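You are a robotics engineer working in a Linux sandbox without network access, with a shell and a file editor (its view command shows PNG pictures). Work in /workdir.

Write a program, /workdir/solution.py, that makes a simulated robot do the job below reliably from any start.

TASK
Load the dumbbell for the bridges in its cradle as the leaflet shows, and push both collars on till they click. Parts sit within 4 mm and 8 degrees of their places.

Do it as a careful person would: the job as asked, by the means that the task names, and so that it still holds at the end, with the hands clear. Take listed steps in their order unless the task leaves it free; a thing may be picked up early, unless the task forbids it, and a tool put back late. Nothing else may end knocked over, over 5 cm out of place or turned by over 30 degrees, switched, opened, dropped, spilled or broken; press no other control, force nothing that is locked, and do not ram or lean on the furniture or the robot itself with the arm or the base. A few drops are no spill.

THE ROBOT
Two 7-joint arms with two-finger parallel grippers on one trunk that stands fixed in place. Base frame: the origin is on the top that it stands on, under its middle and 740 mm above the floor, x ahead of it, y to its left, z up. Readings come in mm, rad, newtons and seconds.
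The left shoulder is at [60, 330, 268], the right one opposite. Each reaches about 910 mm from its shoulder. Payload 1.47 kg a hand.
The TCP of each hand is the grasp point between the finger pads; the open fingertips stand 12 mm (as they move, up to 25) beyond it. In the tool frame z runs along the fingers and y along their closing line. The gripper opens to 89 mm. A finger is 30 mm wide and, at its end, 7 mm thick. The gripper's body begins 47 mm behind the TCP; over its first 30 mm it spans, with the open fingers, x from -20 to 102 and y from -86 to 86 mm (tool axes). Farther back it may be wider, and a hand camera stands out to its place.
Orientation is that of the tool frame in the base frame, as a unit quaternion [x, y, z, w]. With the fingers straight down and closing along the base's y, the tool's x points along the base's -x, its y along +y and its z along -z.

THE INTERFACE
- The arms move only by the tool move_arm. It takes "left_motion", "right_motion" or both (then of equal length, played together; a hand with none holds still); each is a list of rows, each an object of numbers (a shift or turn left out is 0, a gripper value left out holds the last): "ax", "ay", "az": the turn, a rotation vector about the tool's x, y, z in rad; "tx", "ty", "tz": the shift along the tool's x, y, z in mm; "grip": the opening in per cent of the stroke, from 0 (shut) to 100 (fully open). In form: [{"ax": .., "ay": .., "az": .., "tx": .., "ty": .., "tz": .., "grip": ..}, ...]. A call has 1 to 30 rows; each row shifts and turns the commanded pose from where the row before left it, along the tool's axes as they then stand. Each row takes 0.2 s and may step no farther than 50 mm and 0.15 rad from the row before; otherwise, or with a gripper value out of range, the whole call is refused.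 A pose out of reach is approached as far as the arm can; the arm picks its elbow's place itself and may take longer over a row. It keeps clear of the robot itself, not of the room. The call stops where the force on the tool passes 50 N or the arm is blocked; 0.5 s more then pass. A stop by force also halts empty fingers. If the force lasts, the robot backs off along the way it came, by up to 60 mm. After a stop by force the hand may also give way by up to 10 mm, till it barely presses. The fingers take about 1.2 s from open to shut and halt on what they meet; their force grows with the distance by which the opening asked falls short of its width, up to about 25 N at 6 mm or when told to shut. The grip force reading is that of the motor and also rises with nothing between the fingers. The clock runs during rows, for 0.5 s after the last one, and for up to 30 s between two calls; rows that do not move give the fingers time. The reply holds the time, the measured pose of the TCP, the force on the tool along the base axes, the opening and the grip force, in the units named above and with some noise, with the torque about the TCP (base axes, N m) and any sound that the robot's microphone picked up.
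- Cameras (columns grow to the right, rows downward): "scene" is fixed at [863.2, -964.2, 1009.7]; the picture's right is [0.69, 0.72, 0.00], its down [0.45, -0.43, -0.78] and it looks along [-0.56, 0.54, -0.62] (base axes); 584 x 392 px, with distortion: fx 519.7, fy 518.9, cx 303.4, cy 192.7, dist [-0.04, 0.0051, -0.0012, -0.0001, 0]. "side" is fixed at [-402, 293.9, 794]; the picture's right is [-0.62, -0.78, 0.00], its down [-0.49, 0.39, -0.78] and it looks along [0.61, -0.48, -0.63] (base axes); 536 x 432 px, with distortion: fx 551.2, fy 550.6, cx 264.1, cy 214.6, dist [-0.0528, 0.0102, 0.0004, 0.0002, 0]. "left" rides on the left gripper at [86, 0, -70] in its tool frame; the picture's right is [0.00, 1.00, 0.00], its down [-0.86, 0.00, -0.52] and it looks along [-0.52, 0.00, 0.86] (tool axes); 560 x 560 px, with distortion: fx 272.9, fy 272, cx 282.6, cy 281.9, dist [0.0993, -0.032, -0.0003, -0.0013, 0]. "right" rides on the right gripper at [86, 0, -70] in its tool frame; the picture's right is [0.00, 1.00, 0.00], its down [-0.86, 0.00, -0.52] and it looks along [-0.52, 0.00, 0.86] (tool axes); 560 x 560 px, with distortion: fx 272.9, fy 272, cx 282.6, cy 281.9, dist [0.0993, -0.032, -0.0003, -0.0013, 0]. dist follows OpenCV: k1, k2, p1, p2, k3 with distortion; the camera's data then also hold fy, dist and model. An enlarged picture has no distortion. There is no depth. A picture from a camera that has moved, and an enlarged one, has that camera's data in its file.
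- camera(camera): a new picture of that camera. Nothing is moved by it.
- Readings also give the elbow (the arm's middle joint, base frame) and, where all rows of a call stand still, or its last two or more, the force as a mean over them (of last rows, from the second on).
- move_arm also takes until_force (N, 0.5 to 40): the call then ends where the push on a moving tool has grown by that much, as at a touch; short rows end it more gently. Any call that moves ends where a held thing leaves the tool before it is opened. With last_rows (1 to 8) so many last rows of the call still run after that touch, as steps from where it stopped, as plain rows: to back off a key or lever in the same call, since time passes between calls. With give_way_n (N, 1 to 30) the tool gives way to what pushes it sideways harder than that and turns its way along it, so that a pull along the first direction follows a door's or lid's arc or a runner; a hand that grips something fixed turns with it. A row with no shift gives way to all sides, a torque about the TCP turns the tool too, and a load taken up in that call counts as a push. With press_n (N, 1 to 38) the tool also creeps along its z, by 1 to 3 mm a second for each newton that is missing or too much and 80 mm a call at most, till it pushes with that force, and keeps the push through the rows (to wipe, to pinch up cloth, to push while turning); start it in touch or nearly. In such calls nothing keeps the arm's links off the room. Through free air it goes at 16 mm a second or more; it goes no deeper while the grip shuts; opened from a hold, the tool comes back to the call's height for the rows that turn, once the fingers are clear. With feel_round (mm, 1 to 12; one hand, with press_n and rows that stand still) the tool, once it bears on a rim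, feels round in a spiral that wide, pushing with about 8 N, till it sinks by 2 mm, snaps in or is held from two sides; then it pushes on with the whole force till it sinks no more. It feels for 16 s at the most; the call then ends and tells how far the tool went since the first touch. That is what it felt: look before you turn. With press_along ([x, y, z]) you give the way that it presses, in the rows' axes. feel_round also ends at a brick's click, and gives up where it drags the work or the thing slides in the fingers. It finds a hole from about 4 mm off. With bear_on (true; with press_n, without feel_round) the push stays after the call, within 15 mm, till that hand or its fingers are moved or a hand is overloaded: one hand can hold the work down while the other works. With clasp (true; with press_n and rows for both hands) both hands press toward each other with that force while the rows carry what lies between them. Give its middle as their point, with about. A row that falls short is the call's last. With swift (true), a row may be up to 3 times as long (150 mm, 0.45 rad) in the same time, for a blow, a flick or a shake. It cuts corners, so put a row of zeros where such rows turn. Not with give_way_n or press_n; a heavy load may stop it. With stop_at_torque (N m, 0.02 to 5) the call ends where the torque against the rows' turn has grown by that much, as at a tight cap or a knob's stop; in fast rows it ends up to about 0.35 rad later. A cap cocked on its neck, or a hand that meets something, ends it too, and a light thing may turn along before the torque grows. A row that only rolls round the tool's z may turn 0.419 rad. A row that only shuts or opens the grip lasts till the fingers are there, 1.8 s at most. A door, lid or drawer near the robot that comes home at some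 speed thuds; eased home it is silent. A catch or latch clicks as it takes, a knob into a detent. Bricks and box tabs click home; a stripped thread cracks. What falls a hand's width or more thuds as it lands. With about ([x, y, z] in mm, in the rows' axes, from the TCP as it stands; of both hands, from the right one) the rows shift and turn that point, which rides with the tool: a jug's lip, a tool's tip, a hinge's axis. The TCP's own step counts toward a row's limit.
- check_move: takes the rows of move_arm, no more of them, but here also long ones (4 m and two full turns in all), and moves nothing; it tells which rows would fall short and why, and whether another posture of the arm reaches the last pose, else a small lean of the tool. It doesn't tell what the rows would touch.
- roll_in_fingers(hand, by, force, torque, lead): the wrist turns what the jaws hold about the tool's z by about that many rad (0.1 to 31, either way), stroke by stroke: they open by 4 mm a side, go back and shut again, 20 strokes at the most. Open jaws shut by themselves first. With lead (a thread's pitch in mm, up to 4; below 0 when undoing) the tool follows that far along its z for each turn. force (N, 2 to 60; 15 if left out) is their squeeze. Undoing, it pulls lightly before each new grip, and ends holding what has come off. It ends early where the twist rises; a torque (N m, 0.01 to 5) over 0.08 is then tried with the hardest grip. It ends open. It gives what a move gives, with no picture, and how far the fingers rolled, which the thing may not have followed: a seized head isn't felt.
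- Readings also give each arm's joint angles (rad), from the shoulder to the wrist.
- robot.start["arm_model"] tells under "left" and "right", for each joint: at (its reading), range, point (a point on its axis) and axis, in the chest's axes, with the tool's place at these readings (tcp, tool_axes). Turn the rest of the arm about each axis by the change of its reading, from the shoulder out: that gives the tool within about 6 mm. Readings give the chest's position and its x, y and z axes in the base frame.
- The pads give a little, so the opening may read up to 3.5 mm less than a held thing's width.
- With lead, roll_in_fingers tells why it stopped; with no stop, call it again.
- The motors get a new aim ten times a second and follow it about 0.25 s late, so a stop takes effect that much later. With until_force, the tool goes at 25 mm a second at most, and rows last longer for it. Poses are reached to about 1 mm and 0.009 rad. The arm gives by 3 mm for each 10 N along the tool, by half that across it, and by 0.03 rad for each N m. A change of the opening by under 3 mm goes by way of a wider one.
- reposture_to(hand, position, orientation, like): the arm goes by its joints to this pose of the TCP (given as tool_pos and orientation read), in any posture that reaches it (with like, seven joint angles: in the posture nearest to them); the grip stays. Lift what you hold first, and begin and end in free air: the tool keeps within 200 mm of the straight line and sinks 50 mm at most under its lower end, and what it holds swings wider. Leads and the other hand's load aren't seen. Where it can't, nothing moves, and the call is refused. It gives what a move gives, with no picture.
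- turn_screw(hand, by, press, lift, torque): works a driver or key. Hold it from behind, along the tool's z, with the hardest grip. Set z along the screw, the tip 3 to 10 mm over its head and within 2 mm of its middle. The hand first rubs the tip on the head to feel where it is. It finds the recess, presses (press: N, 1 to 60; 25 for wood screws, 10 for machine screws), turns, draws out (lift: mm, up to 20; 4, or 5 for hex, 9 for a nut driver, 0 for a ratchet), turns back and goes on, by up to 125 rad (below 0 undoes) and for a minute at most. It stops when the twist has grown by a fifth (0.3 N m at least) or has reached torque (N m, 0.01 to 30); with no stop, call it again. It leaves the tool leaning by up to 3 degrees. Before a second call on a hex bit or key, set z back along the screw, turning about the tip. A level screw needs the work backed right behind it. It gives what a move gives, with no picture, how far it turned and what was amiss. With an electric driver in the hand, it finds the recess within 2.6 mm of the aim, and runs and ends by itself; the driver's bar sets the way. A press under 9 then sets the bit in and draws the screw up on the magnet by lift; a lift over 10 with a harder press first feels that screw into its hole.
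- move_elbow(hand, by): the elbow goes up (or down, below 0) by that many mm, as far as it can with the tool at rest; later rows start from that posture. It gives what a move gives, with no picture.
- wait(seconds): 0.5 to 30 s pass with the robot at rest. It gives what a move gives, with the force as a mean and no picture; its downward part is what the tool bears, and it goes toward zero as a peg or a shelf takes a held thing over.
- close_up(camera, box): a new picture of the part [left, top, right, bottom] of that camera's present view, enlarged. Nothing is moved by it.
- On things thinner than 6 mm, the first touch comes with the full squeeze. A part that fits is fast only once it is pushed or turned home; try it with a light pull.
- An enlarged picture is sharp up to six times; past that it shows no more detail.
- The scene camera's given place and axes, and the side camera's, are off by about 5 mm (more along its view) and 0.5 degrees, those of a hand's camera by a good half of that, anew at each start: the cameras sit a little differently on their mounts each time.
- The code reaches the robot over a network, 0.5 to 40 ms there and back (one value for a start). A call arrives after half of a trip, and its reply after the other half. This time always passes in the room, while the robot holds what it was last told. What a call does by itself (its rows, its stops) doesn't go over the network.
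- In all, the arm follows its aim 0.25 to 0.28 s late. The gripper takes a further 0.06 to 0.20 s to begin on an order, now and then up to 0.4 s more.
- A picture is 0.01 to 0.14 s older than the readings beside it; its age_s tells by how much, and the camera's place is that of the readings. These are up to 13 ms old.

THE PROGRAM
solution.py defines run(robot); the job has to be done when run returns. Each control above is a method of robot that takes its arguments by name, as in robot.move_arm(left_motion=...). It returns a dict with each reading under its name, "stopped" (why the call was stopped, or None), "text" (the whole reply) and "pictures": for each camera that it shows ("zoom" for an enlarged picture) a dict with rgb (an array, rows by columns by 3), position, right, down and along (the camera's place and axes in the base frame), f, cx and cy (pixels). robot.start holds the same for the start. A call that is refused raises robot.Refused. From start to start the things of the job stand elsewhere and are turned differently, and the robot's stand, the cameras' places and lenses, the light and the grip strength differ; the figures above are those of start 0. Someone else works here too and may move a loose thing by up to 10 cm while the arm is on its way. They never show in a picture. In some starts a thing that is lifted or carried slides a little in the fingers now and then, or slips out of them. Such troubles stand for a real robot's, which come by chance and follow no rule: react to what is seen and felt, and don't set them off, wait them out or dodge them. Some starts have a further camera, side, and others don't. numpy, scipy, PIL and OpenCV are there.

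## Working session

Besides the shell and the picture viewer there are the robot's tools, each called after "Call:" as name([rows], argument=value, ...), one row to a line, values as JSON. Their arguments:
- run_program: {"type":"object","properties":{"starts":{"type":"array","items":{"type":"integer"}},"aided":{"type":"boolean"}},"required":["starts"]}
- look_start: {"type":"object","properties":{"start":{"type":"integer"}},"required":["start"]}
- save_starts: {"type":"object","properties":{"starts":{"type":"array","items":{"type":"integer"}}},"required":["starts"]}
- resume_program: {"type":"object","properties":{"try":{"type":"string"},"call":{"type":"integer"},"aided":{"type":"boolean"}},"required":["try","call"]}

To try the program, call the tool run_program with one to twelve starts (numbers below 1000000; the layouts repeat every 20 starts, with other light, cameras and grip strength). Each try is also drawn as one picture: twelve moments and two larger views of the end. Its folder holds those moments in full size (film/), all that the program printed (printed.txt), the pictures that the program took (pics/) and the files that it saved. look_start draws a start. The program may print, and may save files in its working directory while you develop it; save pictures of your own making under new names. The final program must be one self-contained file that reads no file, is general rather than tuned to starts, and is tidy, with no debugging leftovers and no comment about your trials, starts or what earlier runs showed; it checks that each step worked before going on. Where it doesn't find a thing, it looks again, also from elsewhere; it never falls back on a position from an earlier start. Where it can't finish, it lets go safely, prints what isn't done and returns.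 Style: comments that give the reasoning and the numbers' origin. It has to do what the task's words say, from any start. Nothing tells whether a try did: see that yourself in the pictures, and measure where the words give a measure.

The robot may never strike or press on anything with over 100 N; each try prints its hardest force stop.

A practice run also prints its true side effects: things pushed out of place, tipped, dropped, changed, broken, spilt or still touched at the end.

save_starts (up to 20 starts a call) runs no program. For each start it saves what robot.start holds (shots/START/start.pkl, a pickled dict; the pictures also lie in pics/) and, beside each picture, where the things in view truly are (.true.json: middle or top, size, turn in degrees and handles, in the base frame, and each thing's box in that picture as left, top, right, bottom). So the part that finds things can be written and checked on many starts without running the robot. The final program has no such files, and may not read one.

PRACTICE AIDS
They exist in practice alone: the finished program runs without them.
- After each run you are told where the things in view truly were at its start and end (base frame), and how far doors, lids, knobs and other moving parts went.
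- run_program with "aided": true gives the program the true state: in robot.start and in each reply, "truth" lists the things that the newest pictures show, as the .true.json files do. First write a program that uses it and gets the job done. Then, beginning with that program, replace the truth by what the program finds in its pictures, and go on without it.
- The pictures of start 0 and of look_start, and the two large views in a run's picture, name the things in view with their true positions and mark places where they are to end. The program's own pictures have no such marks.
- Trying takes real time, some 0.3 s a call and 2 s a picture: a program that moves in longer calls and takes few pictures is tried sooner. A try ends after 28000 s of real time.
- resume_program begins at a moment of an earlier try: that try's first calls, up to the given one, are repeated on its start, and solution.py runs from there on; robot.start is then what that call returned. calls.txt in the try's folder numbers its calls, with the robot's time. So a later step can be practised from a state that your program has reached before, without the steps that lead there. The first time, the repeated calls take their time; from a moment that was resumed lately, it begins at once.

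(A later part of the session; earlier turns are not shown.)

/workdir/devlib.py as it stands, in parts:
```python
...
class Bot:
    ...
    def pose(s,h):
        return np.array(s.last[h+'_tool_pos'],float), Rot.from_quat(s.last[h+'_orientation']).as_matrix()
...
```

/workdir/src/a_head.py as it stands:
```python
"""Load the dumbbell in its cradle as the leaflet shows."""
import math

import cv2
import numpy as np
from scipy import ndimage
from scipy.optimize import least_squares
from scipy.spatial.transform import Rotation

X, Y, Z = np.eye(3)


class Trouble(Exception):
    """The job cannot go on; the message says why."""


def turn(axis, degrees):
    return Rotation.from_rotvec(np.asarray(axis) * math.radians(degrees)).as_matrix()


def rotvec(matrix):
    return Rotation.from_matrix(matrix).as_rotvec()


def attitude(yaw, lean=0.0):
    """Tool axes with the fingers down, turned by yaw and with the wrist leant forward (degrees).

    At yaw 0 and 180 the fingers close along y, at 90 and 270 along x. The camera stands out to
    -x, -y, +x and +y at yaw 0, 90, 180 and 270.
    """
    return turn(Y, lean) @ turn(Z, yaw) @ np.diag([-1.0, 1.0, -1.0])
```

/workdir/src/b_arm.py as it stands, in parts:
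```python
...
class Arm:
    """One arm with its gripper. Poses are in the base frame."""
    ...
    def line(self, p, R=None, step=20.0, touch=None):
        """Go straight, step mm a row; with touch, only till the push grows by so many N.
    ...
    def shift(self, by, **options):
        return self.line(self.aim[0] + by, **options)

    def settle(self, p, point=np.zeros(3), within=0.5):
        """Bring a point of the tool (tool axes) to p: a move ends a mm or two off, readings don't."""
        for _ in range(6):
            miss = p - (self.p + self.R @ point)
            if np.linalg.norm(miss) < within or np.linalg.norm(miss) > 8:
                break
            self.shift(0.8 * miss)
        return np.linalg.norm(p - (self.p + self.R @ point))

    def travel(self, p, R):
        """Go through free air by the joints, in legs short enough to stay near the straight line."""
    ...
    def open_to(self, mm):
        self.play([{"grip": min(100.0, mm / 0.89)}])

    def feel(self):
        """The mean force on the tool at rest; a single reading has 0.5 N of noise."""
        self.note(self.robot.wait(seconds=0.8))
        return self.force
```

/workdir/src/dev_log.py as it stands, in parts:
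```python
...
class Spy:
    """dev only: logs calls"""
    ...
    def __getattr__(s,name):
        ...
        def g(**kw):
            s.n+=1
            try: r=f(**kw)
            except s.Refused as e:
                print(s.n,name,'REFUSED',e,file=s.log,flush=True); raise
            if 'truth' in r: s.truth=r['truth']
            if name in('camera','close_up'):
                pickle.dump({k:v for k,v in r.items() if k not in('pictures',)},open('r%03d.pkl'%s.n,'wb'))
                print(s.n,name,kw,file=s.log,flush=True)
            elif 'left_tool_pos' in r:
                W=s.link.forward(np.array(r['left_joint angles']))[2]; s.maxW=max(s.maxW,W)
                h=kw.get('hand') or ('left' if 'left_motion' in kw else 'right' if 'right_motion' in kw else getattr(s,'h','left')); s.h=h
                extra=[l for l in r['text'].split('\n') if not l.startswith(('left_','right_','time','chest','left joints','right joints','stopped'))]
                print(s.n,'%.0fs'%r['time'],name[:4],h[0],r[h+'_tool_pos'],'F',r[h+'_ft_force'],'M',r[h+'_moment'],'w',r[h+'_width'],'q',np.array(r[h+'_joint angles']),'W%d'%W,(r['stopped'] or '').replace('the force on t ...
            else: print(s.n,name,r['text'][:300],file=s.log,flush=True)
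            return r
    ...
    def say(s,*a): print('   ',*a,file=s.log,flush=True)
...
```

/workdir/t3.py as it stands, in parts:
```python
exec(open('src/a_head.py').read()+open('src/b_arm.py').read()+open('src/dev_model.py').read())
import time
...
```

```bash
cd /workdir; for s in 0 3; do grep -h "RESULT\|failed\|REFUSED\|leant\|stopped" runs/009_start$s/log.txt | cut -c1-420; echo; done
```

```text
    RESULT plate 30 miss [ 1.48 -0.4  -0.17] aerr 0.004 [ 0.1  -0.76  0.37  3.    0.41  1.41  0.13]  []
    RESULT plate 45 miss [-0.18  0.1  -0.44] aerr 0.004 [ 0.32 -0.3   0.01  2.84  0.25  1.37  0.19]  []
18 29s move r [206.1, -241.6, 129.4] F [1.2, 1.0, 0.2] M [0.0, -0.04, 0.0] w 10.3 q [ 0.27  0.07 -0.03  2.47  0.21  1.64  0.13] W340  ['the right wrist leant on something, up to 29 N']
    RESULT plate 60 miss [-0.57  0.9   0.62] aerr 0.005 [ 0.29  0.05 -0.01  2.65  0.25  1.48  0.12]  []
    RESULT straddle 30 miss [-0.9   0.   -1.02] aerr 0.003 [ 0.43 -0.62  0.07  3.07  0.3   1.18  1.87]  []
    RESULT collar 30 miss [ 9.3  -0.8   4.94] aerr 0.005 [ 0.37 -0.65  0.01  3.05  0.2   1.23  1.83]  ["right hand out of reach, approached as far as the arm can: row 7 (row 7: the arm would meet the robot's body; short by 9.0 mm and 0.0 rad)"]
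    RESULT straddle 45 miss [0.  0.1 0. ] aerr 0.005 [ 0.37 -0.24  0.03  2.89  0.29  1.25  1.75]  []
    RESULT collar 45 miss [ 4.69 -0.4   4.89] aerr 0.004 [ 0.3  -0.26  0.01  2.88  0.23  1.28  1.73]  ["right hand out of reach, approached as far as the arm can: row 7 (row 7: the arm would meet the robot's body; short by 6.0 mm and 0.0 rad)"]
    RESULT straddle 60 miss [-0.12 -0.4   0.1 ] aerr 0.007 [0.3  0.1  0.03 2.71 0.29 1.37 1.68]  []
    RESULT collar 60 miss [ 0.54 -0.2  -0.1 ] aerr 0.004 [0.27 0.09 0.01 2.72 0.23 1.38 1.66]  []

    RESULT plate 30 miss [14.98 -0.2  11.53] aerr 0.002 [ 0.22 -0.77 -0.04  3.    0.07  1.43  0.17]  ["right hand out of reach, approached as far as the arm can: row 6 (row 6: the arm would meet the robot's body; short by 9.0 mm and 0.0 rad)"]
    RESULT plate 45 miss [9.82 0.4  5.76] aerr 0.006 [ 0.21 -0.34 -0.07  2.83  0.09  1.42  0.1 ]  ["right hand out of reach, approached as far as the arm can: row 7 (row 7: the arm would meet the robot's body; short by 10.0 mm and 0.0 rad)"]
18 28s move r [233.7, -273.5, 157.4] F [0.6, -0.4, -0.9] M [0.02, 0.02, -0.01] w 11.5 q [ 0.21  0.03 -0.06  2.39  0.12  1.72  0.08] W337 stopped in row 4 (right hand): the arm was blocked (hand on something outside); the commanded pose is now the  ['the right wrist leant on something, up to 44 N', 'hardest press of base, trunk or arm so far: 38 N', 'stops so far: 1']
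19 33s move r [162.7, -291.9, 99.7] F [0.3, 0.0, -0.1] M [-0.03, 0.01, 0.02] w 11.5 q [ 0.2  -0.03 -0.07  2.68  0.1   1.49  0.05] W337  ["right hand out of reach, approached as far as the arm can: row 11 (row 11: the arm would meet the robot's body; short by 9.0 mm and 0.0 rad)", 'the right wrist leant on something, up to 21 N', 'hardest press of base, trunk or arm so far: 38 N', 'stops so far: 1']
    RESULT plate 60 miss [5.53 0.1  6.92] aerr 0.044 [ 0.2  -0.03 -0.07  2.68  0.1   1.49  0.05]  ["right hand out of reach, approached as far as the arm can: row 11 (row 11: the arm would meet the robot's body; short by 9.0 mm and 0.0 rad)", 'the right wrist leant on something, up to 21 N', 'hardest press of base, trunk or arm so far: 38 N', 'stops so far: 1']
    RESULT straddle 30 miss [36.8  -1.3  26.88] aerr 0.002 [ 0.22 -0.62 -0.03  2.97  0.09  1.31  1.72]  ["right hand out of reach, approached as far as the arm can: row 3 (row 3: the arm would meet the robot's body; short by 8.0 mm and 0.0 rad)", 'hardest press of base, trunk or arm so far: 38 N', 'stops so far: 1']
    RESULT collar 30 miss [37.9   0.1  25.24] aerr 0.003 [ 0.17 -0.63 -0.06  2.97  0.03  1.32  1.69]  ["right hand out of reach, approached as far as the arm can: row 3 (row 3: the arm would meet the robot's body; short by 9.0 mm and 0.0 rad)", 'hardest press of base, trunk or arm so far: 38 N', 'stops so far: 1']
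    RESULT straddle 45 miss [33.3  0.3 23.1] aerr 0.002 [ 0.19 -0.25 -0.02  2.81  0.11  1.37  1.67]  ["right hand out of reach, approached as far as the arm can: row 3 (row 3: the arm would meet the robot's body; short by 7.0 mm and 0.0 rad)", 'hardest press of base, trunk or arm so far: 38 N', 'stops so far: 1']
    RESULT collar 45 miss [32.29 -0.5  22.79] aerr 0.001 [ 0.14 -0.26 -0.04  2.81  0.06  1.38  1.64]  ["right hand out of reach, approached as far as the arm can: row 3 (row 3: the arm would meet the robot's body; short by 6.0 mm and 0.0 rad)", 'hardest press of base, trunk or arm so far: 38 N', 'stops so far: 1']
43 65s move r [227.6, -264.6, 152.4] F [0.7, 0.1, -0.1] M [0.01, 0.01, 0.02] w 32.5 q [0.17 0.02 0.   2.42 0.14 1.7  1.67] W338 stopped in row 5 (right hand): the arm was blocked (hand on something outside); the commanded pose is now the  ['the right wrist leant on something, up to 53 N', 'hardest press of base, trunk or arm so far: 48 N', 'stops so far: 2']
44 70s move r [159.1, -279.0, 91.4] F [0.0, -0.1, 0.6] M [-0.03, 0.02, 0.01] w 32.5 q [ 0.17 -0.01  0.01  2.69  0.14  1.45  1.64] W338  ["right hand out of reach, approached as far as the arm can: row 11 (row 11: the arm would meet the robot's body; short by 10.0 mm and 0.0 rad)", 'the right wrist leant on something, up to 10 N', 'hardest press of base, trunk or arm so far: 48 N', 'stops so far: 2']
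    RESULT straddle 60 miss [21.98  6.   22.9 ] aerr 0.046 [ 0.17 -0.01  0.01  2.69  0.14  1.45  1.64]  ["right hand out of reach, approached as far as the arm can: row 11 (row 11: the arm would meet the robot's body; short by 10.0 mm and 0.0 rad)", 'the right wrist leant on something, up to 10 N', 'hardest press of base, trunk or arm so far: 48 N', 'stops so far: 2']
48 75s move r [229.9, -275.9, 152.5] F [-0.2, -0.1, 0.0] M [0.02, -0.02, 0.02] w 43.6 q [ 0.15  0.02 -0.    2.42  0.12  1.7   1.65] W338 stopped in row 5 (right hand): the arm was blocked (hand on something outside); the commanded pose is now the  ['the right wrist leant on something, up to 57 N', 'hardest press of base, trunk or arm so far: 54 N', 'stops so far: 3']
    RESULT collar 60 miss [25.24  7.6  23.2 ] aerr 0.052 [ 0.13 -0.01 -0.02  2.69  0.09  1.46  1.61]  ["right hand out of reach, approached as far as the arm can: row 10 (row 10: the arm would meet the robot's body; short by 6.0 mm and 0.0 rad)", 'hardest press of base, trunk or arm so far: 54 N', 'stops so far: 3']
```

```bash
cd /workdir; python - <<'E'
s=open('src/dev_log.py').read()
s=s.replace("            if 'truth' in r: s.truth=r['truth']\n","""            if 'truth' in r:
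                old={} if not s.truth else {(t['name'],tuple(t['centre'])) for t in s.truth}
                ch=[(t['name'].split()[0],*map(int,t['centre']),int(t['yaw']),t['tilt']) for t in r['truth'] if (t['name'],tuple(t['centre'])) not in old]
                s.truth=r['truth']
                if ch and name not in('camera','close_up'): print('      changed',ch,file=s.log,flush=True)
""")
open('src/dev_log.py','w').write(s)
s=open('src/b_arm.py').read()
s=s.replace("within=0.5","within=0.8").replace("for _ in range(6):\n            miss","for _ in range(3):\n            miss").replace("0.8 * miss","0.6 * miss")
open('src/b_arm.py','w').write(s)
E
cat > src/t_mech.py <<'E'

def run(robot):
    robot=Spy(robot); L,Rr=Arm(robot,'left'),Arm(robot,'right')
    T=robot.start['truth']
    parts=[t for t in T if 'plate' in t['name'] or 'collar' in t['name']]
    y0=round(np.mean([t['centre'][1] for t in parts])/50)*50; robot.say('y0',y0)
    A=np.array([125.,y0,61.5])
    def find(kind,s,k=0):
        c=sorted([np.array(t['centre']) for t in parts if kind in t['name'] and (t['centre'][1]-y0)*s>0],key=lambda c:abs(c[1]-y0)); return c[k]
    def barpose():
        robot.camera(camera='left'); bar=[t for t in robot.truth if 'bar' in t['name']][0]; robot.say('bar at',bar['centre'],bar['yaw']); return np.array(bar['centre']),(bar['yaw']+90)%180-90
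    bar=[t for t in T if 'bar' in t['name']][0]; B=np.array(bar['centre']); by=(bar['yaw']+90)%180-90
    L.open_to(52)
    for i in range(3):
        R=turn(Z,by)@attitude(90,0); L.travel(B+[0,0,130],R); B2,by=barpose()
        if np.linalg.norm(B2-B)<2: break
        B=B2
    L.line(B+[0,0,50]); L.line(B+[0,0,9],step=6,touch=8); L.open_to(0); L.feel()
    g=L.R.T@(B-L.p); robot.say('g',g)
    L.shift([0,0,85],step=10); L.feel()
    R=attitude(90,10); L.line(A+[0,0,44]-R@g,R,step=12); L.settle(A+[0,0,36],g); robot.T(); robot.say('expect',L.p+L.R@g)
    L.shift([0,0,-42],step=4,touch=6); L.feel(); robot.say('bar',L.p+L.R@g); L.open_to(42); L.shift(-110*R[:,2],step=15); robot.T()
    def push(arm,s,lean,start,home):
        R=turn(X,-15*s)@attitude(180,lean); up=-attitude(180,lean)[:,2]; tip=np.array([0,0,25.])
        arm.line(A+[0,s*start,0]+58*up-R@tip,R); arm.open_to(0)
        arm.line(A+[0,s*start,0]+17*up-R@tip,step=6,touch=6)
        arm.shift([0,-s*(start-home),0],step=4,touch=10); arm.feel(); robot.say('tip',arm.p+arm.R@tip-A); robot.T()
        arm.shift([0,s*10,0]); arm.shift(70*up)
    def plate(arm,s,P,stop,home,half):
        lean=20 if s>0 or y0>-75 else 32
        R=attitude(180,lean); off=np.array([4,0,44.]) if lean==20 else np.array([6,0,45.])
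        arm.travel(P+off+[0,0,80],R); arm.open_to(30); robot.T('plate'); arm.line(P+off+[0,0,40]); arm.settle(P+off+[0,0,40])
        arm.line(P+off,step=6,touch=8); arm.open_to(0); g=arm.R.T@(P-arm.p); g[1]=0; robot.say('g',g)
        arm.shift([0,0,30],step=8)
        arm.line([P[0]+4,y0+s*148,arm.aim[0][2]],step=12)
        arm.line(A+[0,s*146,0]-R@g,step=10); arm.settle(A+[0,s*143,0],g)
        robot.T(); robot.say('expect',arm.p+arm.R@g)
        if arm.width<5: raise SystemExit
        if not arm.shift([0,-s*(143-stop),0],step=4,touch=10): robot.T(); raise SystemExit
        arm.open_to(2*half+8); arm.shift(-42*R[:,2],step=12)
        push(arm,s,lean,stop+half+14,home+half)
    def collar(arm,s,P):
        R=attitude(180+90*s,6); up=-R[:,2]; t=P+[0,s*7.5,0]+16*up
        arm.travel(t+110*up,R); arm.open_to(56); robot.T('collar'); arm.line(t+40*up); arm.settle(t+40*up); arm.line(t,step=5,touch=6); arm.open_to(0)
        g=arm.R.T@(P-arm.p); g[1]=0; robot.say('g',g)
        arm.shift([0,0,26],step=8)
        R=attitude(180+90*s,25)
        arm.travel(np.array([P[0],y0+s*230,90]),attitude(180+90*s,15))
        arm.travel(np.array([P[0]-30,y0+s*152,62])-R@g,R)
        arm.line(A+[0,s*150,0]-R@g,step=10); arm.settle(A+[0,s*148,0],g); robot.T(); robot.say('expect',arm.p+arm.R@g)
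        arm.shift([0,-s*28,0],step=4,touch=8); arm.shift([0,-s*20,0],step=2,touch=20); arm.feel(); robot.T()
        arm.shift([0,s*6,0],step=2,touch=6); arm.feel(); robot.T()
        arm.open_to(56); arm.shift(-110*R[:,2])
    try:
      for kind,k,stop,home,half in(('large',0,80,70,5.5),('large',1,96,81,5.5),('small',0,106,91,4.5)):
        for arm,s in((L,1),(Rr,-1)):
            plate(arm,s,find(kind,s,k),stop,home,half)
            arm.travel([300,y0+s*260,260],attitude(180,10))
      for arm,s in((L,1),(Rr,-1)):
        collar(arm,s,find('collar',s)); arm.travel([300,y0+s*260,260],attitude(180,10))
    except SystemExit: print('gave up')
    robot.T()
E
cat src/a_head.py src/b_arm.py src/dev_model.py src/dev_log.py src/t_mech.py > solution.py; python -c "import solution"
```

```text
(no output)
```

Call:
run_program(starts=[2,4,5,6,7,8], aided=true)

```text
start 2: the program ran to its end; ended at 308 s after 233 calls; force stops 0; side effects: none; picture: runs/010_start2/film.png
truly, at the start (base frame, mm): dumbbell bar middle [241.0, -37.0, 20.0], turned -168.0 degrees; large weight plate middle [248.0, 136.0, 53.0], turned 180.0 degrees; large weight plate middle [248.0, 182.0, 53.0], turned -180.0 degrees; small weight plate middle [247.0, 228.0, 43.0], turned 180.0 degrees; large weight plate middle [248.0, -236.0, 53.0], turned 180.0 degrees; large weight plate middle [248.0, -282.0, 53.0], turned 180.0 degrees; small weight plate middle [243.0, -328.0, 43.0], turned 0.0 degrees; lock collar middle [243.0, 274.0, 37.0], turned 180.0 degrees; lock collar middle [243.0, -374.0, 37.0], turned 0.0 degrees; leaflet middle [416.0, -50.0, 133.0], turned -90.0 degrees; leaflet middle [671.0, -50.0, 133.0], turned 90.0 degrees
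truly, at the end (base frame, mm): dumbbell bar middle [124.0, -52.0, 62.0], turned -180.0 degrees; large weight plate middle [124.0, 19.0, 60.0], turned 180.0 degrees; large weight plate middle [124.0, 30.0, 61.0], turned 180.0 degrees; small weight plate middle [124.0, 40.0, 61.0], turned 180.0 degrees; large weight plate middle [125.0, -123.0, 60.0], turned -180.0 degrees; large weight plate middle [124.0, -134.0, 61.0], turned -180.0 degrees; small weight plate middle [125.0, -150.0, 61.0], turned 0.0 degrees; lock collar middle [124.0, 56.0, 62.0], turned 0.0 degrees; lock collar middle [125.0, -179.0, 61.0], turned -180.0 degrees; leaflet middle [416.0, -50.0, 133.0], turned -90.0 degrees

start 4: the program crashed; ended at 3 s after 2 calls; force stops 1, the hardest at 50 N; side effects: bridge weight leaflet is still touched; picture: runs/010_start4/film.png
truly, at the start (base frame, mm): dumbbell bar middle [272.0, 7.0, 20.0], turned -175.0 degrees; large weight plate middle [248.0, 186.0, 53.0], turned 180.0 degrees; large weight plate middle [248.0, 232.0, 53.0], turned -180.0 degrees; small weight plate middle [247.0, 278.0, 43.0], turned 180.0 degrees; large weight plate middle [248.0, -186.0, 53.0], turned 180.0 degrees; large weight plate middle [248.0, -232.0, 53.0], turned 180.0 degrees; small weight plate middle [243.0, -278.0, 43.0], turned 0.0 degrees; lock collar middle [243.0, 324.0, 37.0], turned 180.0 degrees; lock collar middle [243.0, -324.0, 37.0], turned 0.0 degrees; leaflet middle [416.0, 0.0, 133.0], turned -90.0 degrees; leaflet middle [671.0, 0.0, 133.0], turned 90.0 degrees
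truly, at the end (base frame, mm): dumbbell bar middle [272.0, 7.0, 20.0], turned -175.0 degrees; large weight plate middle [248.0, 186.0, 53.0], turned 180.0 degrees; large weight plate middle [248.0, 232.0, 53.0], turned -180.0 degrees; small weight plate middle [247.0, 278.0, 43.0], turned 180.0 degrees; large weight plate middle [248.0, -186.0, 53.0], turned 180.0 degrees; large weight plate middle [248.0, -232.0, 53.0], turned 180.0 degrees; small weight plate middle [243.0, -278.0, 43.0], turned 0.0 degrees; lock collar middle [243.0, 324.0, 37.0], turned 180.0 degrees; lock collar middle [243.0, -324.0, 37.0], turned 0.0 degrees; leaflet middle [377.0, -13.0, 142.0], turned -90.0 degrees; leaflet middle [671.0, 0.0, 133.0], turned 90.0 degrees
Traceback (most recent call last):
  File "solution.py", line 222, in run
    R=turn(Z,by)@attitude(90,0); L.travel(B+[0,0,130],R); B2,by=barpose()
                                 ~~~~~~~~^^^^^^^^^^^^^^^
  File "solution.py", line 161, in travel
    raise Trouble(f"the {self.name} arm was stopped on its way: {self.stopped}")
<run_path>.Trouble: the left arm was stopped on its way: stopped (left hand): the force on the tool passed its limit at 50 N (the readings are from after the stop); the commanded pose is now the measured one

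start 5: the program ran to its end; ended at 216 s after 167 calls; force stops 0; side effects: bell plate right is still touched; picture: runs/010_start5/film.png
truly, at the start (base frame, mm): dumbbell bar middle [221.0, -78.0, 20.0], turned -173.0 degrees; large weight plate middle [248.0, 136.0, 53.0], turned 180.0 degrees; large weight plate middle [248.0, 182.0, 53.0], turned 180.0 degrees; small weight plate middle [247.0, 228.0, 43.0], turned 180.0 degrees; large weight plate middle [247.0, -236.0, 53.0], turned 180.0 degrees; large weight plate middle [247.0, -282.0, 53.0], turned 180.0 degrees; small weight plate middle [243.0, -328.0, 43.0], turned 0.0 degrees; lock collar middle [243.0, 274.0, 37.0], turned 180.0 degrees; lock collar middle [243.0, -374.0, 37.0], turned 0.0 degrees; leaflet middle [416.0, -50.0, 133.0], turned -90.0 degrees; leaflet middle [671.0, -50.0, 133.0], turned 90.0 degrees
truly, at the end (base frame, mm): dumbbell bar middle [124.0, -52.0, 62.0], turned -180.0 degrees; large weight plate middle [124.0, 19.0, 61.0], turned 179.0 degrees; large weight plate middle [124.0, 30.0, 60.0], turned 179.0 degrees; small weight plate middle [124.0, 40.0, 61.0], turned 179.0 degrees; large weight plate middle [124.0, -123.0, 60.0], turned -179.0 degrees; large weight plate middle [124.0, -134.0, 61.0], turned -179.0 degrees; small weight plate middle [124.0, -187.0, 61.0], turned -17.0 degrees; lock collar middle [243.0, 274.0, 37.0], turned 180.0 degrees; lock collar middle [243.0, -374.0, 37.0], turned 0.0 degrees; leaflet middle [416.0, -50.0, 133.0], turned -90.0 degrees
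gave up

start 6: the program ran to its end; ended at 186 s after 145 calls; force stops 0; side effects: bell plate left is still touched; bell plate left is still touched; picture: runs/010_start6/film.png
truly, at the start (base frame, mm): dumbbell bar middle [252.0, -77.0, 20.0], turned -180.0 degrees; large weight plate middle [248.0, 136.0, 53.0], turned 180.0 degrees; large weight plate middle [248.0, 182.0, 53.0], turned -180.0 degrees; small weight plate middle [247.0, 228.0, 43.0], turned 180.0 degrees; large weight plate middle [248.0, -236.0, 53.0], turned 180.0 degrees; large weight plate middle [248.0, -282.0, 53.0], turned 180.0 degrees; small weight plate middle [243.0, -328.0, 43.0], turned 0.0 degrees; lock collar middle [243.0, 274.0, 37.0], turned 180.0 degrees; lock collar middle [243.0, -374.0, 37.0], turned 0.0 degrees; leaflet middle [416.0, -50.0, 133.0], turned -90.0 degrees; leaflet middle [671.0, -50.0, 133.0], turned 90.0 degrees
truly, at the end (base frame, mm): dumbbell bar middle [124.0, -48.0, 62.0], turned -180.0 degrees; large weight plate middle [124.0, 23.0, 60.0], turned 179.0 degrees; large weight plate middle [124.0, 34.0, 61.0], turned 179.0 degrees; small weight plate middle [125.0, 58.0, 61.0], turned -179.0 degrees; large weight plate middle [124.0, -119.0, 60.0], turned -178.0 degrees; large weight plate middle [124.0, -130.0, 61.0], turned -178.0 degrees; small weight plate middle [243.0, -328.0, 43.0], turned 0.0 degrees; lock collar middle [243.0, 274.0, 37.0], turned -180.0 degrees; lock collar middle [243.0, -374.0, 37.0], turned 0.0 degrees; leaflet middle [416.0, -50.0, 133.0], turned -90.0 degrees
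gave up

start 7: the program ran to its end; ended at 215 s after 168 calls; force stops 0; side effects: none; picture: runs/010_start7/film.png
truly, at the start (base frame, mm): dumbbell bar middle [229.0, -65.0, 20.0], turned -178.0 degrees; large weight plate middle [248.0, 136.0, 53.0], turned 180.0 degrees; large weight plate middle [248.0, 182.0, 53.0], turned -180.0 degrees; small weight plate middle [247.0, 228.0, 43.0], turned 180.0 degrees; large weight plate middle [248.0, -236.0, 53.0], turned 180.0 degrees; large weight plate middle [248.0, -282.0, 53.0], turned 180.0 degrees; small weight plate middle [243.0, -328.0, 43.0], turned 0.0 degrees; lock collar middle [243.0, 274.0, 37.0], turned 180.0 degrees; lock collar middle [243.0, -374.0, 37.0], turned 0.0 degrees; leaflet middle [415.0, -67.0, 133.0], turned -89.0 degrees
truly, at the end (base frame, mm): dumbbell bar middle [124.0, -52.0, 62.0], turned 180.0 degrees; large weight plate middle [124.0, 19.0, 61.0], turned 180.0 degrees; large weight plate middle [124.0, 30.0, 61.0], turned 180.0 degrees; small weight plate middle [124.0, 40.0, 61.0], turned -179.0 degrees; large weight plate middle [124.0, -123.0, 60.0], turned -179.0 degrees; large weight plate middle [124.0, -134.0, 61.0], turned -178.0 degrees; small weight plate middle [247.0, -328.0, 43.0], turned 180.0 degrees; lock collar middle [243.0, 274.0, 37.0], turned -180.0 degrees; lock collar middle [243.0, -374.0, 37.0], turned 0.0 degrees; leaflet middle [415.0, -67.0, 133.0], turned -89.0 degrees
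gave up

start 8: the program ran to its end; ended at 302 s after 228 calls; force stops 0; side effects: none; picture: runs/010_start8/film.png
truly, at the start (base frame, mm): dumbbell bar middle [268.0, -14.0, 20.0], turned -176.0 degrees; large weight plate middle [248.0, 186.0, 53.0], turned 180.0 degrees; large weight plate middle [248.0, 232.0, 53.0], turned 180.0 degrees; small weight plate middle [247.0, 278.0, 43.0], turned 180.0 degrees; large weight plate middle [248.0, -186.0, 53.0], turned 180.0 degrees; large weight plate middle [247.0, -232.0, 53.0], turned 180.0 degrees; small weight plate middle [243.0, -278.0, 43.0], turned 0.0 degrees; lock collar middle [243.0, 324.0, 37.0], turned 180.0 degrees; lock collar middle [243.0, -324.0, 37.0], turned 0.0 degrees; leaflet middle [416.0, 18.0, 133.0], turned -91.0 degrees
truly, at the end (base frame, mm): dumbbell bar middle [124.0, 2.0, 62.0], turned -180.0 degrees; large weight plate middle [124.0, 72.0, 60.0], turned -180.0 degrees; large weight plate middle [124.0, 83.0, 61.0], turned -180.0 degrees; small weight plate middle [124.0, 93.0, 61.0], turned -180.0 degrees; large weight plate middle [124.0, -69.0, 60.0], turned -179.0 degrees; large weight plate middle [124.0, -80.0, 60.0], turned -179.0 degrees; small weight plate middle [125.0, -91.0, 60.0], turned 0.0 degrees; lock collar middle [124.0, 110.0, 62.0], turned 0.0 degrees; lock collar middle [125.0, -106.0, 62.0], turned -180.0 degrees; leaflet middle [416.0, 18.0, 133.0], turned -91.0 degrees
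```

```bash
cd /workdir; cat > sh.py <<'E'
import sys,re
# compact log view: python sh.py run [from] [to]
f='runs/%s/log.txt'%sys.argv[1]; a=int(sys.argv[2]) if len(sys.argv)>2 else 0; b=int(sys.argv[3]) if len(sys.argv)>3 else 10**6
n=0
for l in open(f):
    m=re.match(r'(\d+) ',l)
    if m: n=int(m.group(1))
    if not a<=n<=b or re.match(r'\d+ (camera|close_up)',l): continue
    l=re.sub(r' q \[[^\]]*\]','',l.rstrip()); l=re.sub(r'; the commanded pose.*?(?=\[|$)',' ',l); l=l.replace('stopped in row','row').replace(', ',',')
    print(l[:330])
E
for s in 2 5 6 7; do echo == $s; python sh.py 010_start$s | tail -22; done; grep -c changed runs/010*/log.txt
```

```text
== 2
218 292s move r [131.0,-207.7,75.8] F [0.1,-0.1,-0.7] M [0.02,-0.02,-0.03] w 42.9 W346  ['head pan,tilt: [-0.166,1.122]']
      changed [('lock',126,-199,62,179,90)]
219 293s move r [132.4,-206.8,75.7] F [0.4,1.3,-0.1] M [0.0,-0.04,0.03] w 42.9 W346  ['head pan,tilt: [-0.166,1.122]']
      changed [('lock',126,-198,61,180,90)]
220 294s move r [132.4,-205.9,75.7] F [0.6,-0.7,-0.1] M [0.02,0.0,-0.04] w 42.9 W346  ['head pan,tilt: [-0.166,1.122]']
    T [('dumbbell',124,-52,62,180,90),('large',124,19,60,180,90),('large',124,30,61,180,90),('small',124,40,61,-180,90),('large',124,-123,60,-180,90),('large',124,-134,61,-180,90),('small',124,-150,61,-3,90),('lock',124,56,62,0,90),('lock',126,-198,61,180,90)]
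    expect [ 125.74 -198.2    61.38]
      changed [('large',125,-123,60,-180,90),('small',125,-150,61,-3,90),('lock',126,-193,61,-180,90)]
222 295s move r [132.3,-200.5,75.6] F [-0.7,-0.7,-0.2] M [0.01,-0.01,0.0] w 42.9 W346 row 4 (right hand): UNTIL ['head pan,tilt: [-0.166,1.122]']
      changed [('lock',125,-173,61,-180,90)]
223 298s move r [132.2,-180.7,75.9] F [-2.3,-0.9,0.8] M [0.02,0.01,0.02] w 42.9 W346  ['head pan,tilt: [-0.166,1.122]']
224 299s wait r [132.1,-181.0,75.9] F [-1.4,0.8,0.2] M [-0.02,0.03,-0.01] w 42.9 W346  ['head pan,tilt: [-0.166,1.122]']
    T [('dumbbell',124,-52,62,-180,90),('large',124,19,60,180,90),('large',124,30,61,180,90),('small',124,40,61,180,90),('large',125,-123,60,-180,90),('large',124,-134,61,-180,90),('small',125,-150,61,-2,90),('lock',124,56,62,0,90),('lock',125,-173,61,-180,90)]
      changed [('lock',125,-179,61,-180,90)]
226 300s move r [132.0,-187.1,75.4] F [-1.6,0.6,0.7] M [-0.02,0.02,0.0] w 42.9 W346  ['head pan,tilt: [-0.166,1.122]']
227 301s wait r [132.0,-187.1,75.4] F [-0.6,1.1,0.1] M [-0.02,0.0,-0.01] w 42.9 W346  ['head pan,tilt: [-0.166,1.122]']
    T [('dumbbell',124,-52,62,-180,90),('large',124,19,60,180,90),('large',124,30,61,180,90),('small',124,40,61,180,90),('large',125,-123,60,-180,90),('large',124,-134,61,-180,90),('small',125,-150,61,-1,90),('lock',124,56,62,0,90),('lock',125,-179,61,-180,90)]
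229 302s move r [131.9,-187.1,75.3] F [0.4,0.4,-0.7] M [-0.02,-0.01,0.0] w 55.9 W346  ['head pan,tilt: [-0.166,1.122]']
230 304s move r [178.4,-187.8,177.2] F [0.5,-0.7,-0.7] M [-0.02,0.02,-0.01] w 55.9 W346  ['head pan,tilt: [-0.166,1.122]']
231 307s repo r [239.3,-248.6,218.2] F [-0.3,-0.1,0.4] M [0.02,-0.02,0.0] w 55.9 W346  ['head pan,tilt: [-0.166,1.122]']
232 308s repo r [299.8,-309.8,260.4] F [0.1,0.9,0.3] M [0.0,0.0,0.0] w 55.9 W346  ['head pan,tilt: [-0.166,1.122]']
    T [('dumbbell',124,-52,62,-180,90),('large',124,19,60,180,90),('large',124,30,61,180,90),('small',124,40,61,180,90),('large',125,-123,60,-180,90),('large',124,-134,61,-180,90),('small',125,-150,61,0,90),('lock',124,56,62,0,90),('lock',125,-179,61,-180,90)]
== 5
    T [('dumbbell',124,-52,62,180,90),('large',124,19,61,179,90),('large',124,30,60,179,90),('small',124,40,61,179,90),('large',124,-123,60,-179,90),('large',124,-134,61,-179,90),('small',243,-328,43,0,90)]
155 202s move r [246.6,-328.4,126.3] F [0.1,-0.3,-0.9] M [0.03,0.01,0.03] w 30.0 W340
156 203s move r [246.6,-328.4,126.6] F [-1.2,-0.1,-0.3] M [0.02,0.02,0.01] w 30.0 W340
157 205s move r [246.8,-327.5,87.4] F [-0.7,-0.3,-0.2] M [-0.07,0.02,0.03] w 30.0 W340
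158 206s move r [246.8,-327.5,87.4] F [-0.6,0.0,-0.1] M [-0.02,0.01,0.0] w 8.8 W340
    g [11.64  0.   43.01]
      changed [('small',242,-328,73,-8,90)]
159 208s move r [246.0,-328.1,117.2] F [-0.2,-0.5,-2.3] M [0.03,0.01,0.02] w 8.8 W340
      changed [('small',243,-198,72,-8,90)]
160 210s move r [246.4,-197.9,117.0] F [1.1,0.3,-2.2] M [0.01,-0.01,0.03] w 8.8 W340
      changed [('small',125,-196,62,-8,90)]
161 213s move r [128.8,-195.5,106.1] F [0.0,0.0,-2.2] M [-0.02,0.0,0.01] w 8.8 W340
      changed [('small',125,-194,62,-8,90)]
162 214s move r [128.6,-193.3,106.7] F [-0.5,-0.2,-2.0] M [-0.01,0.0,0.0] w 8.8 W340
      changed [('small',125,-194,61,-8,90)]
163 215s move r [128.8,-193.5,106.0] F [0.0,0.7,-2.1] M [-0.01,0.02,0.02] w 8.8 W340
    T [('dumbbell',124,-52,62,180,90),('large',124,19,61,179,90),('large',124,30,60,179,90),('small',124,40,61,179,90),('large',124,-123,60,-179,90),('large',124,-134,61,-179,90),('small',125,-194,61,-8,90)]
    expect [ 125.   -193.49   61.6 ]
      changed [('small',124,-187,61,-17,89)]
165 216s move r [128.2,-186.7,105.4] F [-0.4,0.3,-2.7] M [-0.01,-0.02,0.01] w 8.8 W340 row 4 (right hand): UNTIL 
    T [('dumbbell',124,-52,62,-180,90),('large',124,19,61,179,90),('large',124,30,60,179,90),('small',124,40,61,179,90),('large',124,-123,60,-179,90),('large',124,-134,61,-179,90),('small',124,-187,61,-17,89)]
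    T [('dumbbell',124,-52,62,-180,90),('large',124,19,61,179,90),('large',124,30,60,179,90),('small',124,40,61,179,90),('large',124,-123,60,-179,90),('large',124,-134,61,-179,90),('small',124,-187,61,-17,89)]
== 6
133 170s move l [250.8,228.1,127.1] F [-0.2,-0.6,-0.3] M [-0.02,-0.04,-0.02] w 29.8 W349  ['head pan,tilt: [-0.065,1.133]']
134 172s move l [249.9,228.0,85.5] F [0.6,0.9,0.8] M [-0.02,0.0,0.02] w 29.8 W352  ['head pan,tilt: [-0.065,1.133]']
135 174s move l [249.9,228.0,85.5] F [-0.4,0.0,-0.4] M [-0.03,-0.01,-0.02] w 8.8 W352  ['head pan,tilt: [-0.065,1.133]']
    g [11.84  0.   40.92]
      changed [('small',247,228,74,-177,90)]
136 175s move l [250.3,228.4,116.5] F [0.3,0.0,-2.6] M [0.0,0.02,-0.04] w 8.8 W351  ['head pan,tilt: [-0.065,1.133]']
      changed [('small',247,98,74,-177,90)]
137 178s move l [250.5,98.1,116.4] F [-0.6,-0.6,-2.4] M [-0.01,-0.04,-0.02] w 8.8 W343  ['head pan,tilt: [-0.065,1.133]']
      changed [('small',123,97,61,-178,90)]
138 181s move l [126.1,96.7,103.0] F [0.1,0.6,-2.9] M [0.02,0.0,0.0] w 8.8 W363  ['head pan,tilt: [-0.065,1.133]']
      changed [('small',124,94,62,-177,90)]
139 182s move l [127.0,94.7,104.5] F [0.6,0.8,-1.7] M [0.0,0.01,0.0] w 8.8 W362  ['head pan,tilt: [-0.065,1.133]']
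      changed [('small',125,93,62,-177,90)]
140 182s move l [128.0,93.3,105.0] F [0.2,-0.9,-2.3] M [0.0,-0.01,0.0] w 8.8 W359  ['head pan,tilt: [-0.065,1.133]']
      changed [('small',124,92,61,-178,90)]
141 183s move l [127.6,92.3,103.6] F [-0.8,0.2,-2.1] M [0.02,-0.02,0.03] w 8.8 W358  ['head pan,tilt: [-0.065,1.133]']
    T [('dumbbell',124,-48,62,-180,90),('large',124,23,60,178,90),('large',124,34,61,178,90),('small',124,92,61,-178,90),('large',124,-119,60,-178,90),('large',124,-130,61,-178,90)]
    expect [124.7   92.38  61.1 ]
      changed [('small',125,58,61,-179,90)]
143 186s move l [127.6,57.2,103.5] F [0.2,1.9,-2.5] M [0.0,-0.02,0.02] w 8.8 W339 row 10 (left hand): UNTIL ['head pan,tilt: [-0.065,1.133]']
    T [('dumbbell',124,-48,62,-180,90),('large',124,23,60,179,90),('large',124,34,61,179,90),('small',125,58,61,-179,90),('large',124,-119,60,-178,90),('large',124,-130,61,-178,90)]
    T [('dumbbell',124,-48,62,-180,90),('large',124,23,60,179,90),('large',124,34,61,179,90),('small',125,58,61,-179,90),('large',124,-119,60,-178,90),('large',124,-130,61,-178,90)]
== 7
    T [('dumbbell',124,-52,62,180,90),('large',124,19,61,180,90),('large',124,30,61,180,90),('small',124,40,61,-179,90),('large',124,-123,60,-179,90),('large',124,-134,61,-178,90)]
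151 196s move l [138.4,74.0,100.0] F [-0.1,0.3,-0.6] M [-0.01,-0.01,-0.01] w 0.1 W376
152 197s move l [163.2,75.2,167.4] F [0.1,0.2,-0.7] M [-0.03,0.02,-0.01] w 0.1 W392
153 198s repo l [231.7,141.5,212.9] F [0.7,0.2,0.6] M [0.0,0.0,-0.01] w 0.1 W345
154 200s repo l [300.5,210.3,259.5] F [0.1,-0.3,-0.8] M [0.0,0.01,0.0] w 0.1 W341
155 201s repo r [246.7,-328.3,166.6] F [-0.3,0.8,0.7] M [0.02,-0.04,0.03] w 0.0 W341
156 202s move r [246.6,-328.4,166.6] F [-0.4,-0.4,-0.4] M [0.0,-0.01,0.02] w 30.0 W341
    T [('dumbbell',124,-52,62,180,90),('large',124,19,61,180,90),('large',124,30,61,180,90),('small',124,40,61,-179,90),('large',124,-123,60,-179,90),('large',124,-134,61,-178,90),('small',243,-328,43,0,90)]
158 203s move r [247.3,-328.1,126.2] F [1.1,0.3,-0.4] M [-0.01,-0.03,0.02] w 30.0 W341
159 204s move r [247.0,-328.0,126.3] F [0.1,-0.8,-0.1] M [0.02,0.01,0.01] w 30.0 W341
160 206s move r [247.5,-328.8,87.3] F [-0.5,0.1,0.1] M [0.01,0.03,-0.01] w 30.0 W341
161 207s move r [247.2,-328.8,87.0] F [0.5,0.2,-0.4] M [0.0,-0.01,0.0] w 8.6 W341
    g [11.13  0.   42.78]
      changed [('small',247,-328,43,180,90)]
162 208s move r [247.1,-327.8,118.0] F [-0.5,0.2,0.4] M [0.0,-0.01,0.01] w 0.0 W341
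163 209s move r [247.2,-327.8,117.9] F [0.3,0.3,0.0] M [0.0,-0.01,0.0] w 0.0 W341 row 1 (right hand): the held thing left the tool 
164 213s move r [129.2,-197.8,105.4] F [0.5,0.7,-0.4] M [-0.01,-0.03,-0.01] w 0.0 W341
165 214s move r [129.2,-193.9,105.6] F [-1.1,-0.5,-0.2] M [0.0,0.01,0.0] w 0.0 W341
166 215s move r [129.7,-192.5,105.4] F [-0.4,-0.2,1.2] M [0.01,0.0,0.03] w 0.0 W341
    T [('dumbbell',124,-52,62,180,90),('large',124,19,61,180,90),('large',124,30,61,180,90),('small',124,40,61,-179,90),('large',124,-123,60,-179,90),('large',124,-134,61,-178,90)]
    expect [ 125.4  -192.42   61.41]
    T [('dumbbell',124,-52,62,180,90),('large',124,19,61,180,90),('large',124,30,61,180,90),('small',124,40,61,-179,90),('large',124,-123,60,-179,90),('large',124,-134,61,-178,90)]
runs/010_start2/log.txt:85
runs/010_start4/log.txt:1
runs/010_start5/log.txt:58
runs/010_start6/log.txt:47
runs/010_start7/log.txt:53
runs/010_start8/log.txt:77
```

```bash
cd /workdir; sed -i 's/l=l.replace(.stopped in row.,.row.)/l=re.sub(r"\\[.head pan[^]]*\\].\\]","",l); l=l.replace("stopped in row","row")/' sh.py; python sh.py 010_start2 156 182; python sh.py 010_start2 196 206;  grep -h "bar at\|expect" runs/010_start*/log.txt | head -0; for s in 2 5 6 7 8; do grep -h -B3 "expect" runs/010_start$s/log.txt | grep "T \[\|expect" | sed -E "s/.*(\('[a-z]+', [^)]*\))\]$/\1/" | paste - - | head -0; done
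```

```text
156 208s repo l [300.3,210.0,260.0] F [0.2,0.3,-0.2] M [0.01,0.0,0.02] w 0.1 W340  
157 209s repo r [246.6,-327.7,166.7] F [0.4,-0.3,0.2] M [-0.01,0.0,-0.05] w 0.0 W340  
158 210s move r [246.7,-327.7,166.7] F [-0.1,-0.8,-0.1] M [-0.03,0.03,-0.03] w 30.1 W340  
    T [('dumbbell',124,-50,62,-180,90),('large',124,21,60,179,90),('large',124,32,61,179,90),('small',124,42,61,179,90),('large',124,-121,60,-178,90),('large',124,-132,61,-178,90),('small',243,-328,43,0,90)]
160 211s move r [247.5,-326.5,126.6] F [1.1,-0.3,-0.7] M [0.03,0.01,-0.02] w 30.1 W340  
161 212s move r [246.9,-328.3,126.9] F [0.3,0.3,-0.4] M [-0.01,0.0,0.03] w 30.1 W340  
162 214s move r [246.4,-327.9,87.2] F [0.0,0.0,0.2] M [0.02,0.02,0.01] w 30.1 W340  
163 216s move r [246.3,-327.9,87.0] F [-0.1,-0.2,0.5] M [0.03,-0.02,0.01] w 8.7 W340  
    g [12.06  0.   42.44]
      changed [('small',242,-330,74,-2,90)]
164 217s move r [245.6,-329.6,117.6] F [0.4,0.8,-3.0] M [-0.01,-0.03,0.0] w 8.7 W340  
      changed [('small',243,-198,73,-2,90)]
165 220s move r [246.4,-197.6,116.4] F [-0.1,0.7,-1.5] M [-0.01,-0.04,0.01] w 8.7 W340  
      changed [('small',125,-196,61,-2,90)]
166 223s move r [128.3,-195.7,104.8] F [-0.3,-0.4,-2.7] M [0.01,-0.04,0.01] w 8.7 W340  
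      changed [('small',125,-194,61,-2,90)]
167 224s move r [128.1,-193.6,105.2] F [0.1,-0.9,-3.1] M [0.0,0.0,-0.02] w 8.7 W340  
    T [('dumbbell',124,-50,62,-180,90),('large',124,21,60,179,90),('large',124,32,61,179,90),('small',124,42,61,179,90),('large',124,-121,60,-178,90),('large',124,-132,61,-178,90),('small',125,-194,61,-2,90)]
    expect [ 124.89 -193.71   61.19]
      changed [('small',125,-157,61,-3,90)]
169 226s move r [127.7,-157.1,104.7] F [-1.4,0.4,-1.1] M [0.02,0.02,-0.01] w 8.7 W340  
      changed [('large',124,-121,61,-174,89),('small',124,-157,61,0,90)]
170 227s move r [127.6,-158.2,105.2] F [-0.4,-3.6,0.9] M [-0.01,0.0,-0.03] w 16.3 W340  
      changed [('large',124,-120,60,-180,90),('large',124,-131,61,-180,90)]
171 229s move r [142.3,-156.1,145.7] F [-1.4,0.1,-0.6] M [-0.02,-0.01,-0.02] w 16.9 W340  
172 230s move r [153.7,-179.5,138.7] F [-0.7,-0.3,-0.2] M [-0.04,0.0,0.03] w 16.9 W340  
173 231s move r [153.7,-179.4,138.7] F [-0.4,0.7,0.5] M [0.03,0.02,0.01] w 0.2 W340  
174 233s move r [138.6,-180.3,102.0] F [0.9,-0.3,0.5] M [-0.01,0.0,-0.03] w 0.2 W340  
      changed [('dumbbell',124,-49,62,-180,90),('large',124,22,60,179,90),('large',124,33,61,179,90),('small',124,43,61,179,90),('small',124,-147,61,-19,88)]
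175 235s move r [138.5,-166.8,100.8] F [-0.2,-0.4,0.3] M [0.02,0.02,-0.01] w 0.2 W340 row 6 (right hand): UNTIL 
176 236s wait r [138.4,-166.9,100.7] F [-0.1,0.4,-0.8] M [0.01,0.01,-0.02] w 0.2 W340  
    tip [   4.82 -110.83   16.52]
    T [('dumbbell',124,-49,62,-180,90),('large',124,22,60,179,90),('large',124,33,61,179,90),('small',124,43,61,179,90),('large',124,-120,60,-180,90),('large',124,-131,61,-180,90),('small',124,-147,61,-16,89)]
178 237s move r [138.5,-176.2,99.6] F [0.3,0.3,0.2] M [0.01,-0.01,-0.03] w 0.2 W340  
179 239s move r [161.8,-176.8,169.4] F [-0.4,0.7,0.0] M [0.0,0.0,-0.01] w 0.2 W340  
180 240s repo r [231.4,-243.7,212.9] F [-0.5,-0.4,0.5] M [-0.02,0.01,-0.01] w 0.2 W340  
181 241s repo r [300.1,-309.9,259.7] F [0.3,-0.3,0.2] M [0.0,0.01,-0.01] w 0.2 W340  
182 244s repo l [256.1,281.1,162.2] F [0.2,-0.2,-0.8] M [-0.02,-0.03,0.02] w 0.1 W339  
    T [('dumbbell',124,-49,62,-180,90),('large',124,22,60,179,90),('large',124,33,61,179,90),('small',124,43,61,179,90),('large',124,-120,60,-180,90),('large',124,-131,61,-180,90),('small',124,-147,61,-16,89),('lock',124,98,62,1,90)]
    expect [124.17  98.05  62.12]
      changed [('lock',125,69,61,1,90)]
197 262s move l [131.5,76.9,75.8] F [-1.3,-0.2,-0.6] M [0.0,0.02,0.02] w 43.0 W369  
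      changed [('dumbbell',124,-52,62,-180,90),('large',124,19,60,179,90),('large',124,30,61,179,90),('small',124,40,61,180,90),('large',124,-123,61,-180,90),('large',124,-134,61,-180,90),('small',124,-150,61,-6,89),('lock',124,56,62,0,90)]
198 265s move l [131.2,62.9,76.1] F [-0.1,11.3,5.6] M [0.12,0.13,-0.14] w 42.6 W358  ['head pan,tilt: [-0.166,1.122]','heard: snap']
199 266s wait l [131.2,62.9,76.1] F [0.8,10.2,4.2] M [0.09,0.08,-0.09] w 42.6 W358  
    T [('dumbbell',124,-52,62,-180,90),('large',124,19,60,179,90),('large',124,30,61,180,90),('small',124,40,61,180,90),('large',124,-123,61,-180,90),('large',124,-134,61,-180,90),('small',124,-150,61,-5,89),('lock',124,56,62,0,90)]
      changed [('large',124,19,61,179,90)]
201 267s move l [131.0,63.0,76.1] F [-1.4,-3.1,0.3] M [0.09,0.08,-0.08] w 42.6 W359  
202 269s wait l [131.0,63.0,76.1] F [-0.9,-3.0,-1.2] M [0.04,0.11,-0.06] w 42.6 W360  
    T [('dumbbell',124,-52,62,-180,90),('large',124,19,61,179,90),('large',124,30,61,180,90),('small',124,40,61,-180,90),('large',124,-123,61,-180,90),('large',124,-134,61,-180,90),('small',124,-150,61,-3,89),('lock',124,56,62,0,90)]
      changed [('large',124,19,60,180,90),('large',124,-123,60,-180,90)]
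204 270s move l [131.0,64.1,76.2] F [-0.7,-0.1,0.0] M [0.03,0.03,0.0] w 56.1 W360  
205 272s move l [176.3,63.0,177.8] F [-0.3,0.5,-0.3] M [0.01,0.0,-0.01] w 56.1 W397  
206 274s repo l [238.9,136.9,218.3] F [-0.4,0.3,-0.1] M [-0.05,0.0,0.01] w 56.1 W344  
```

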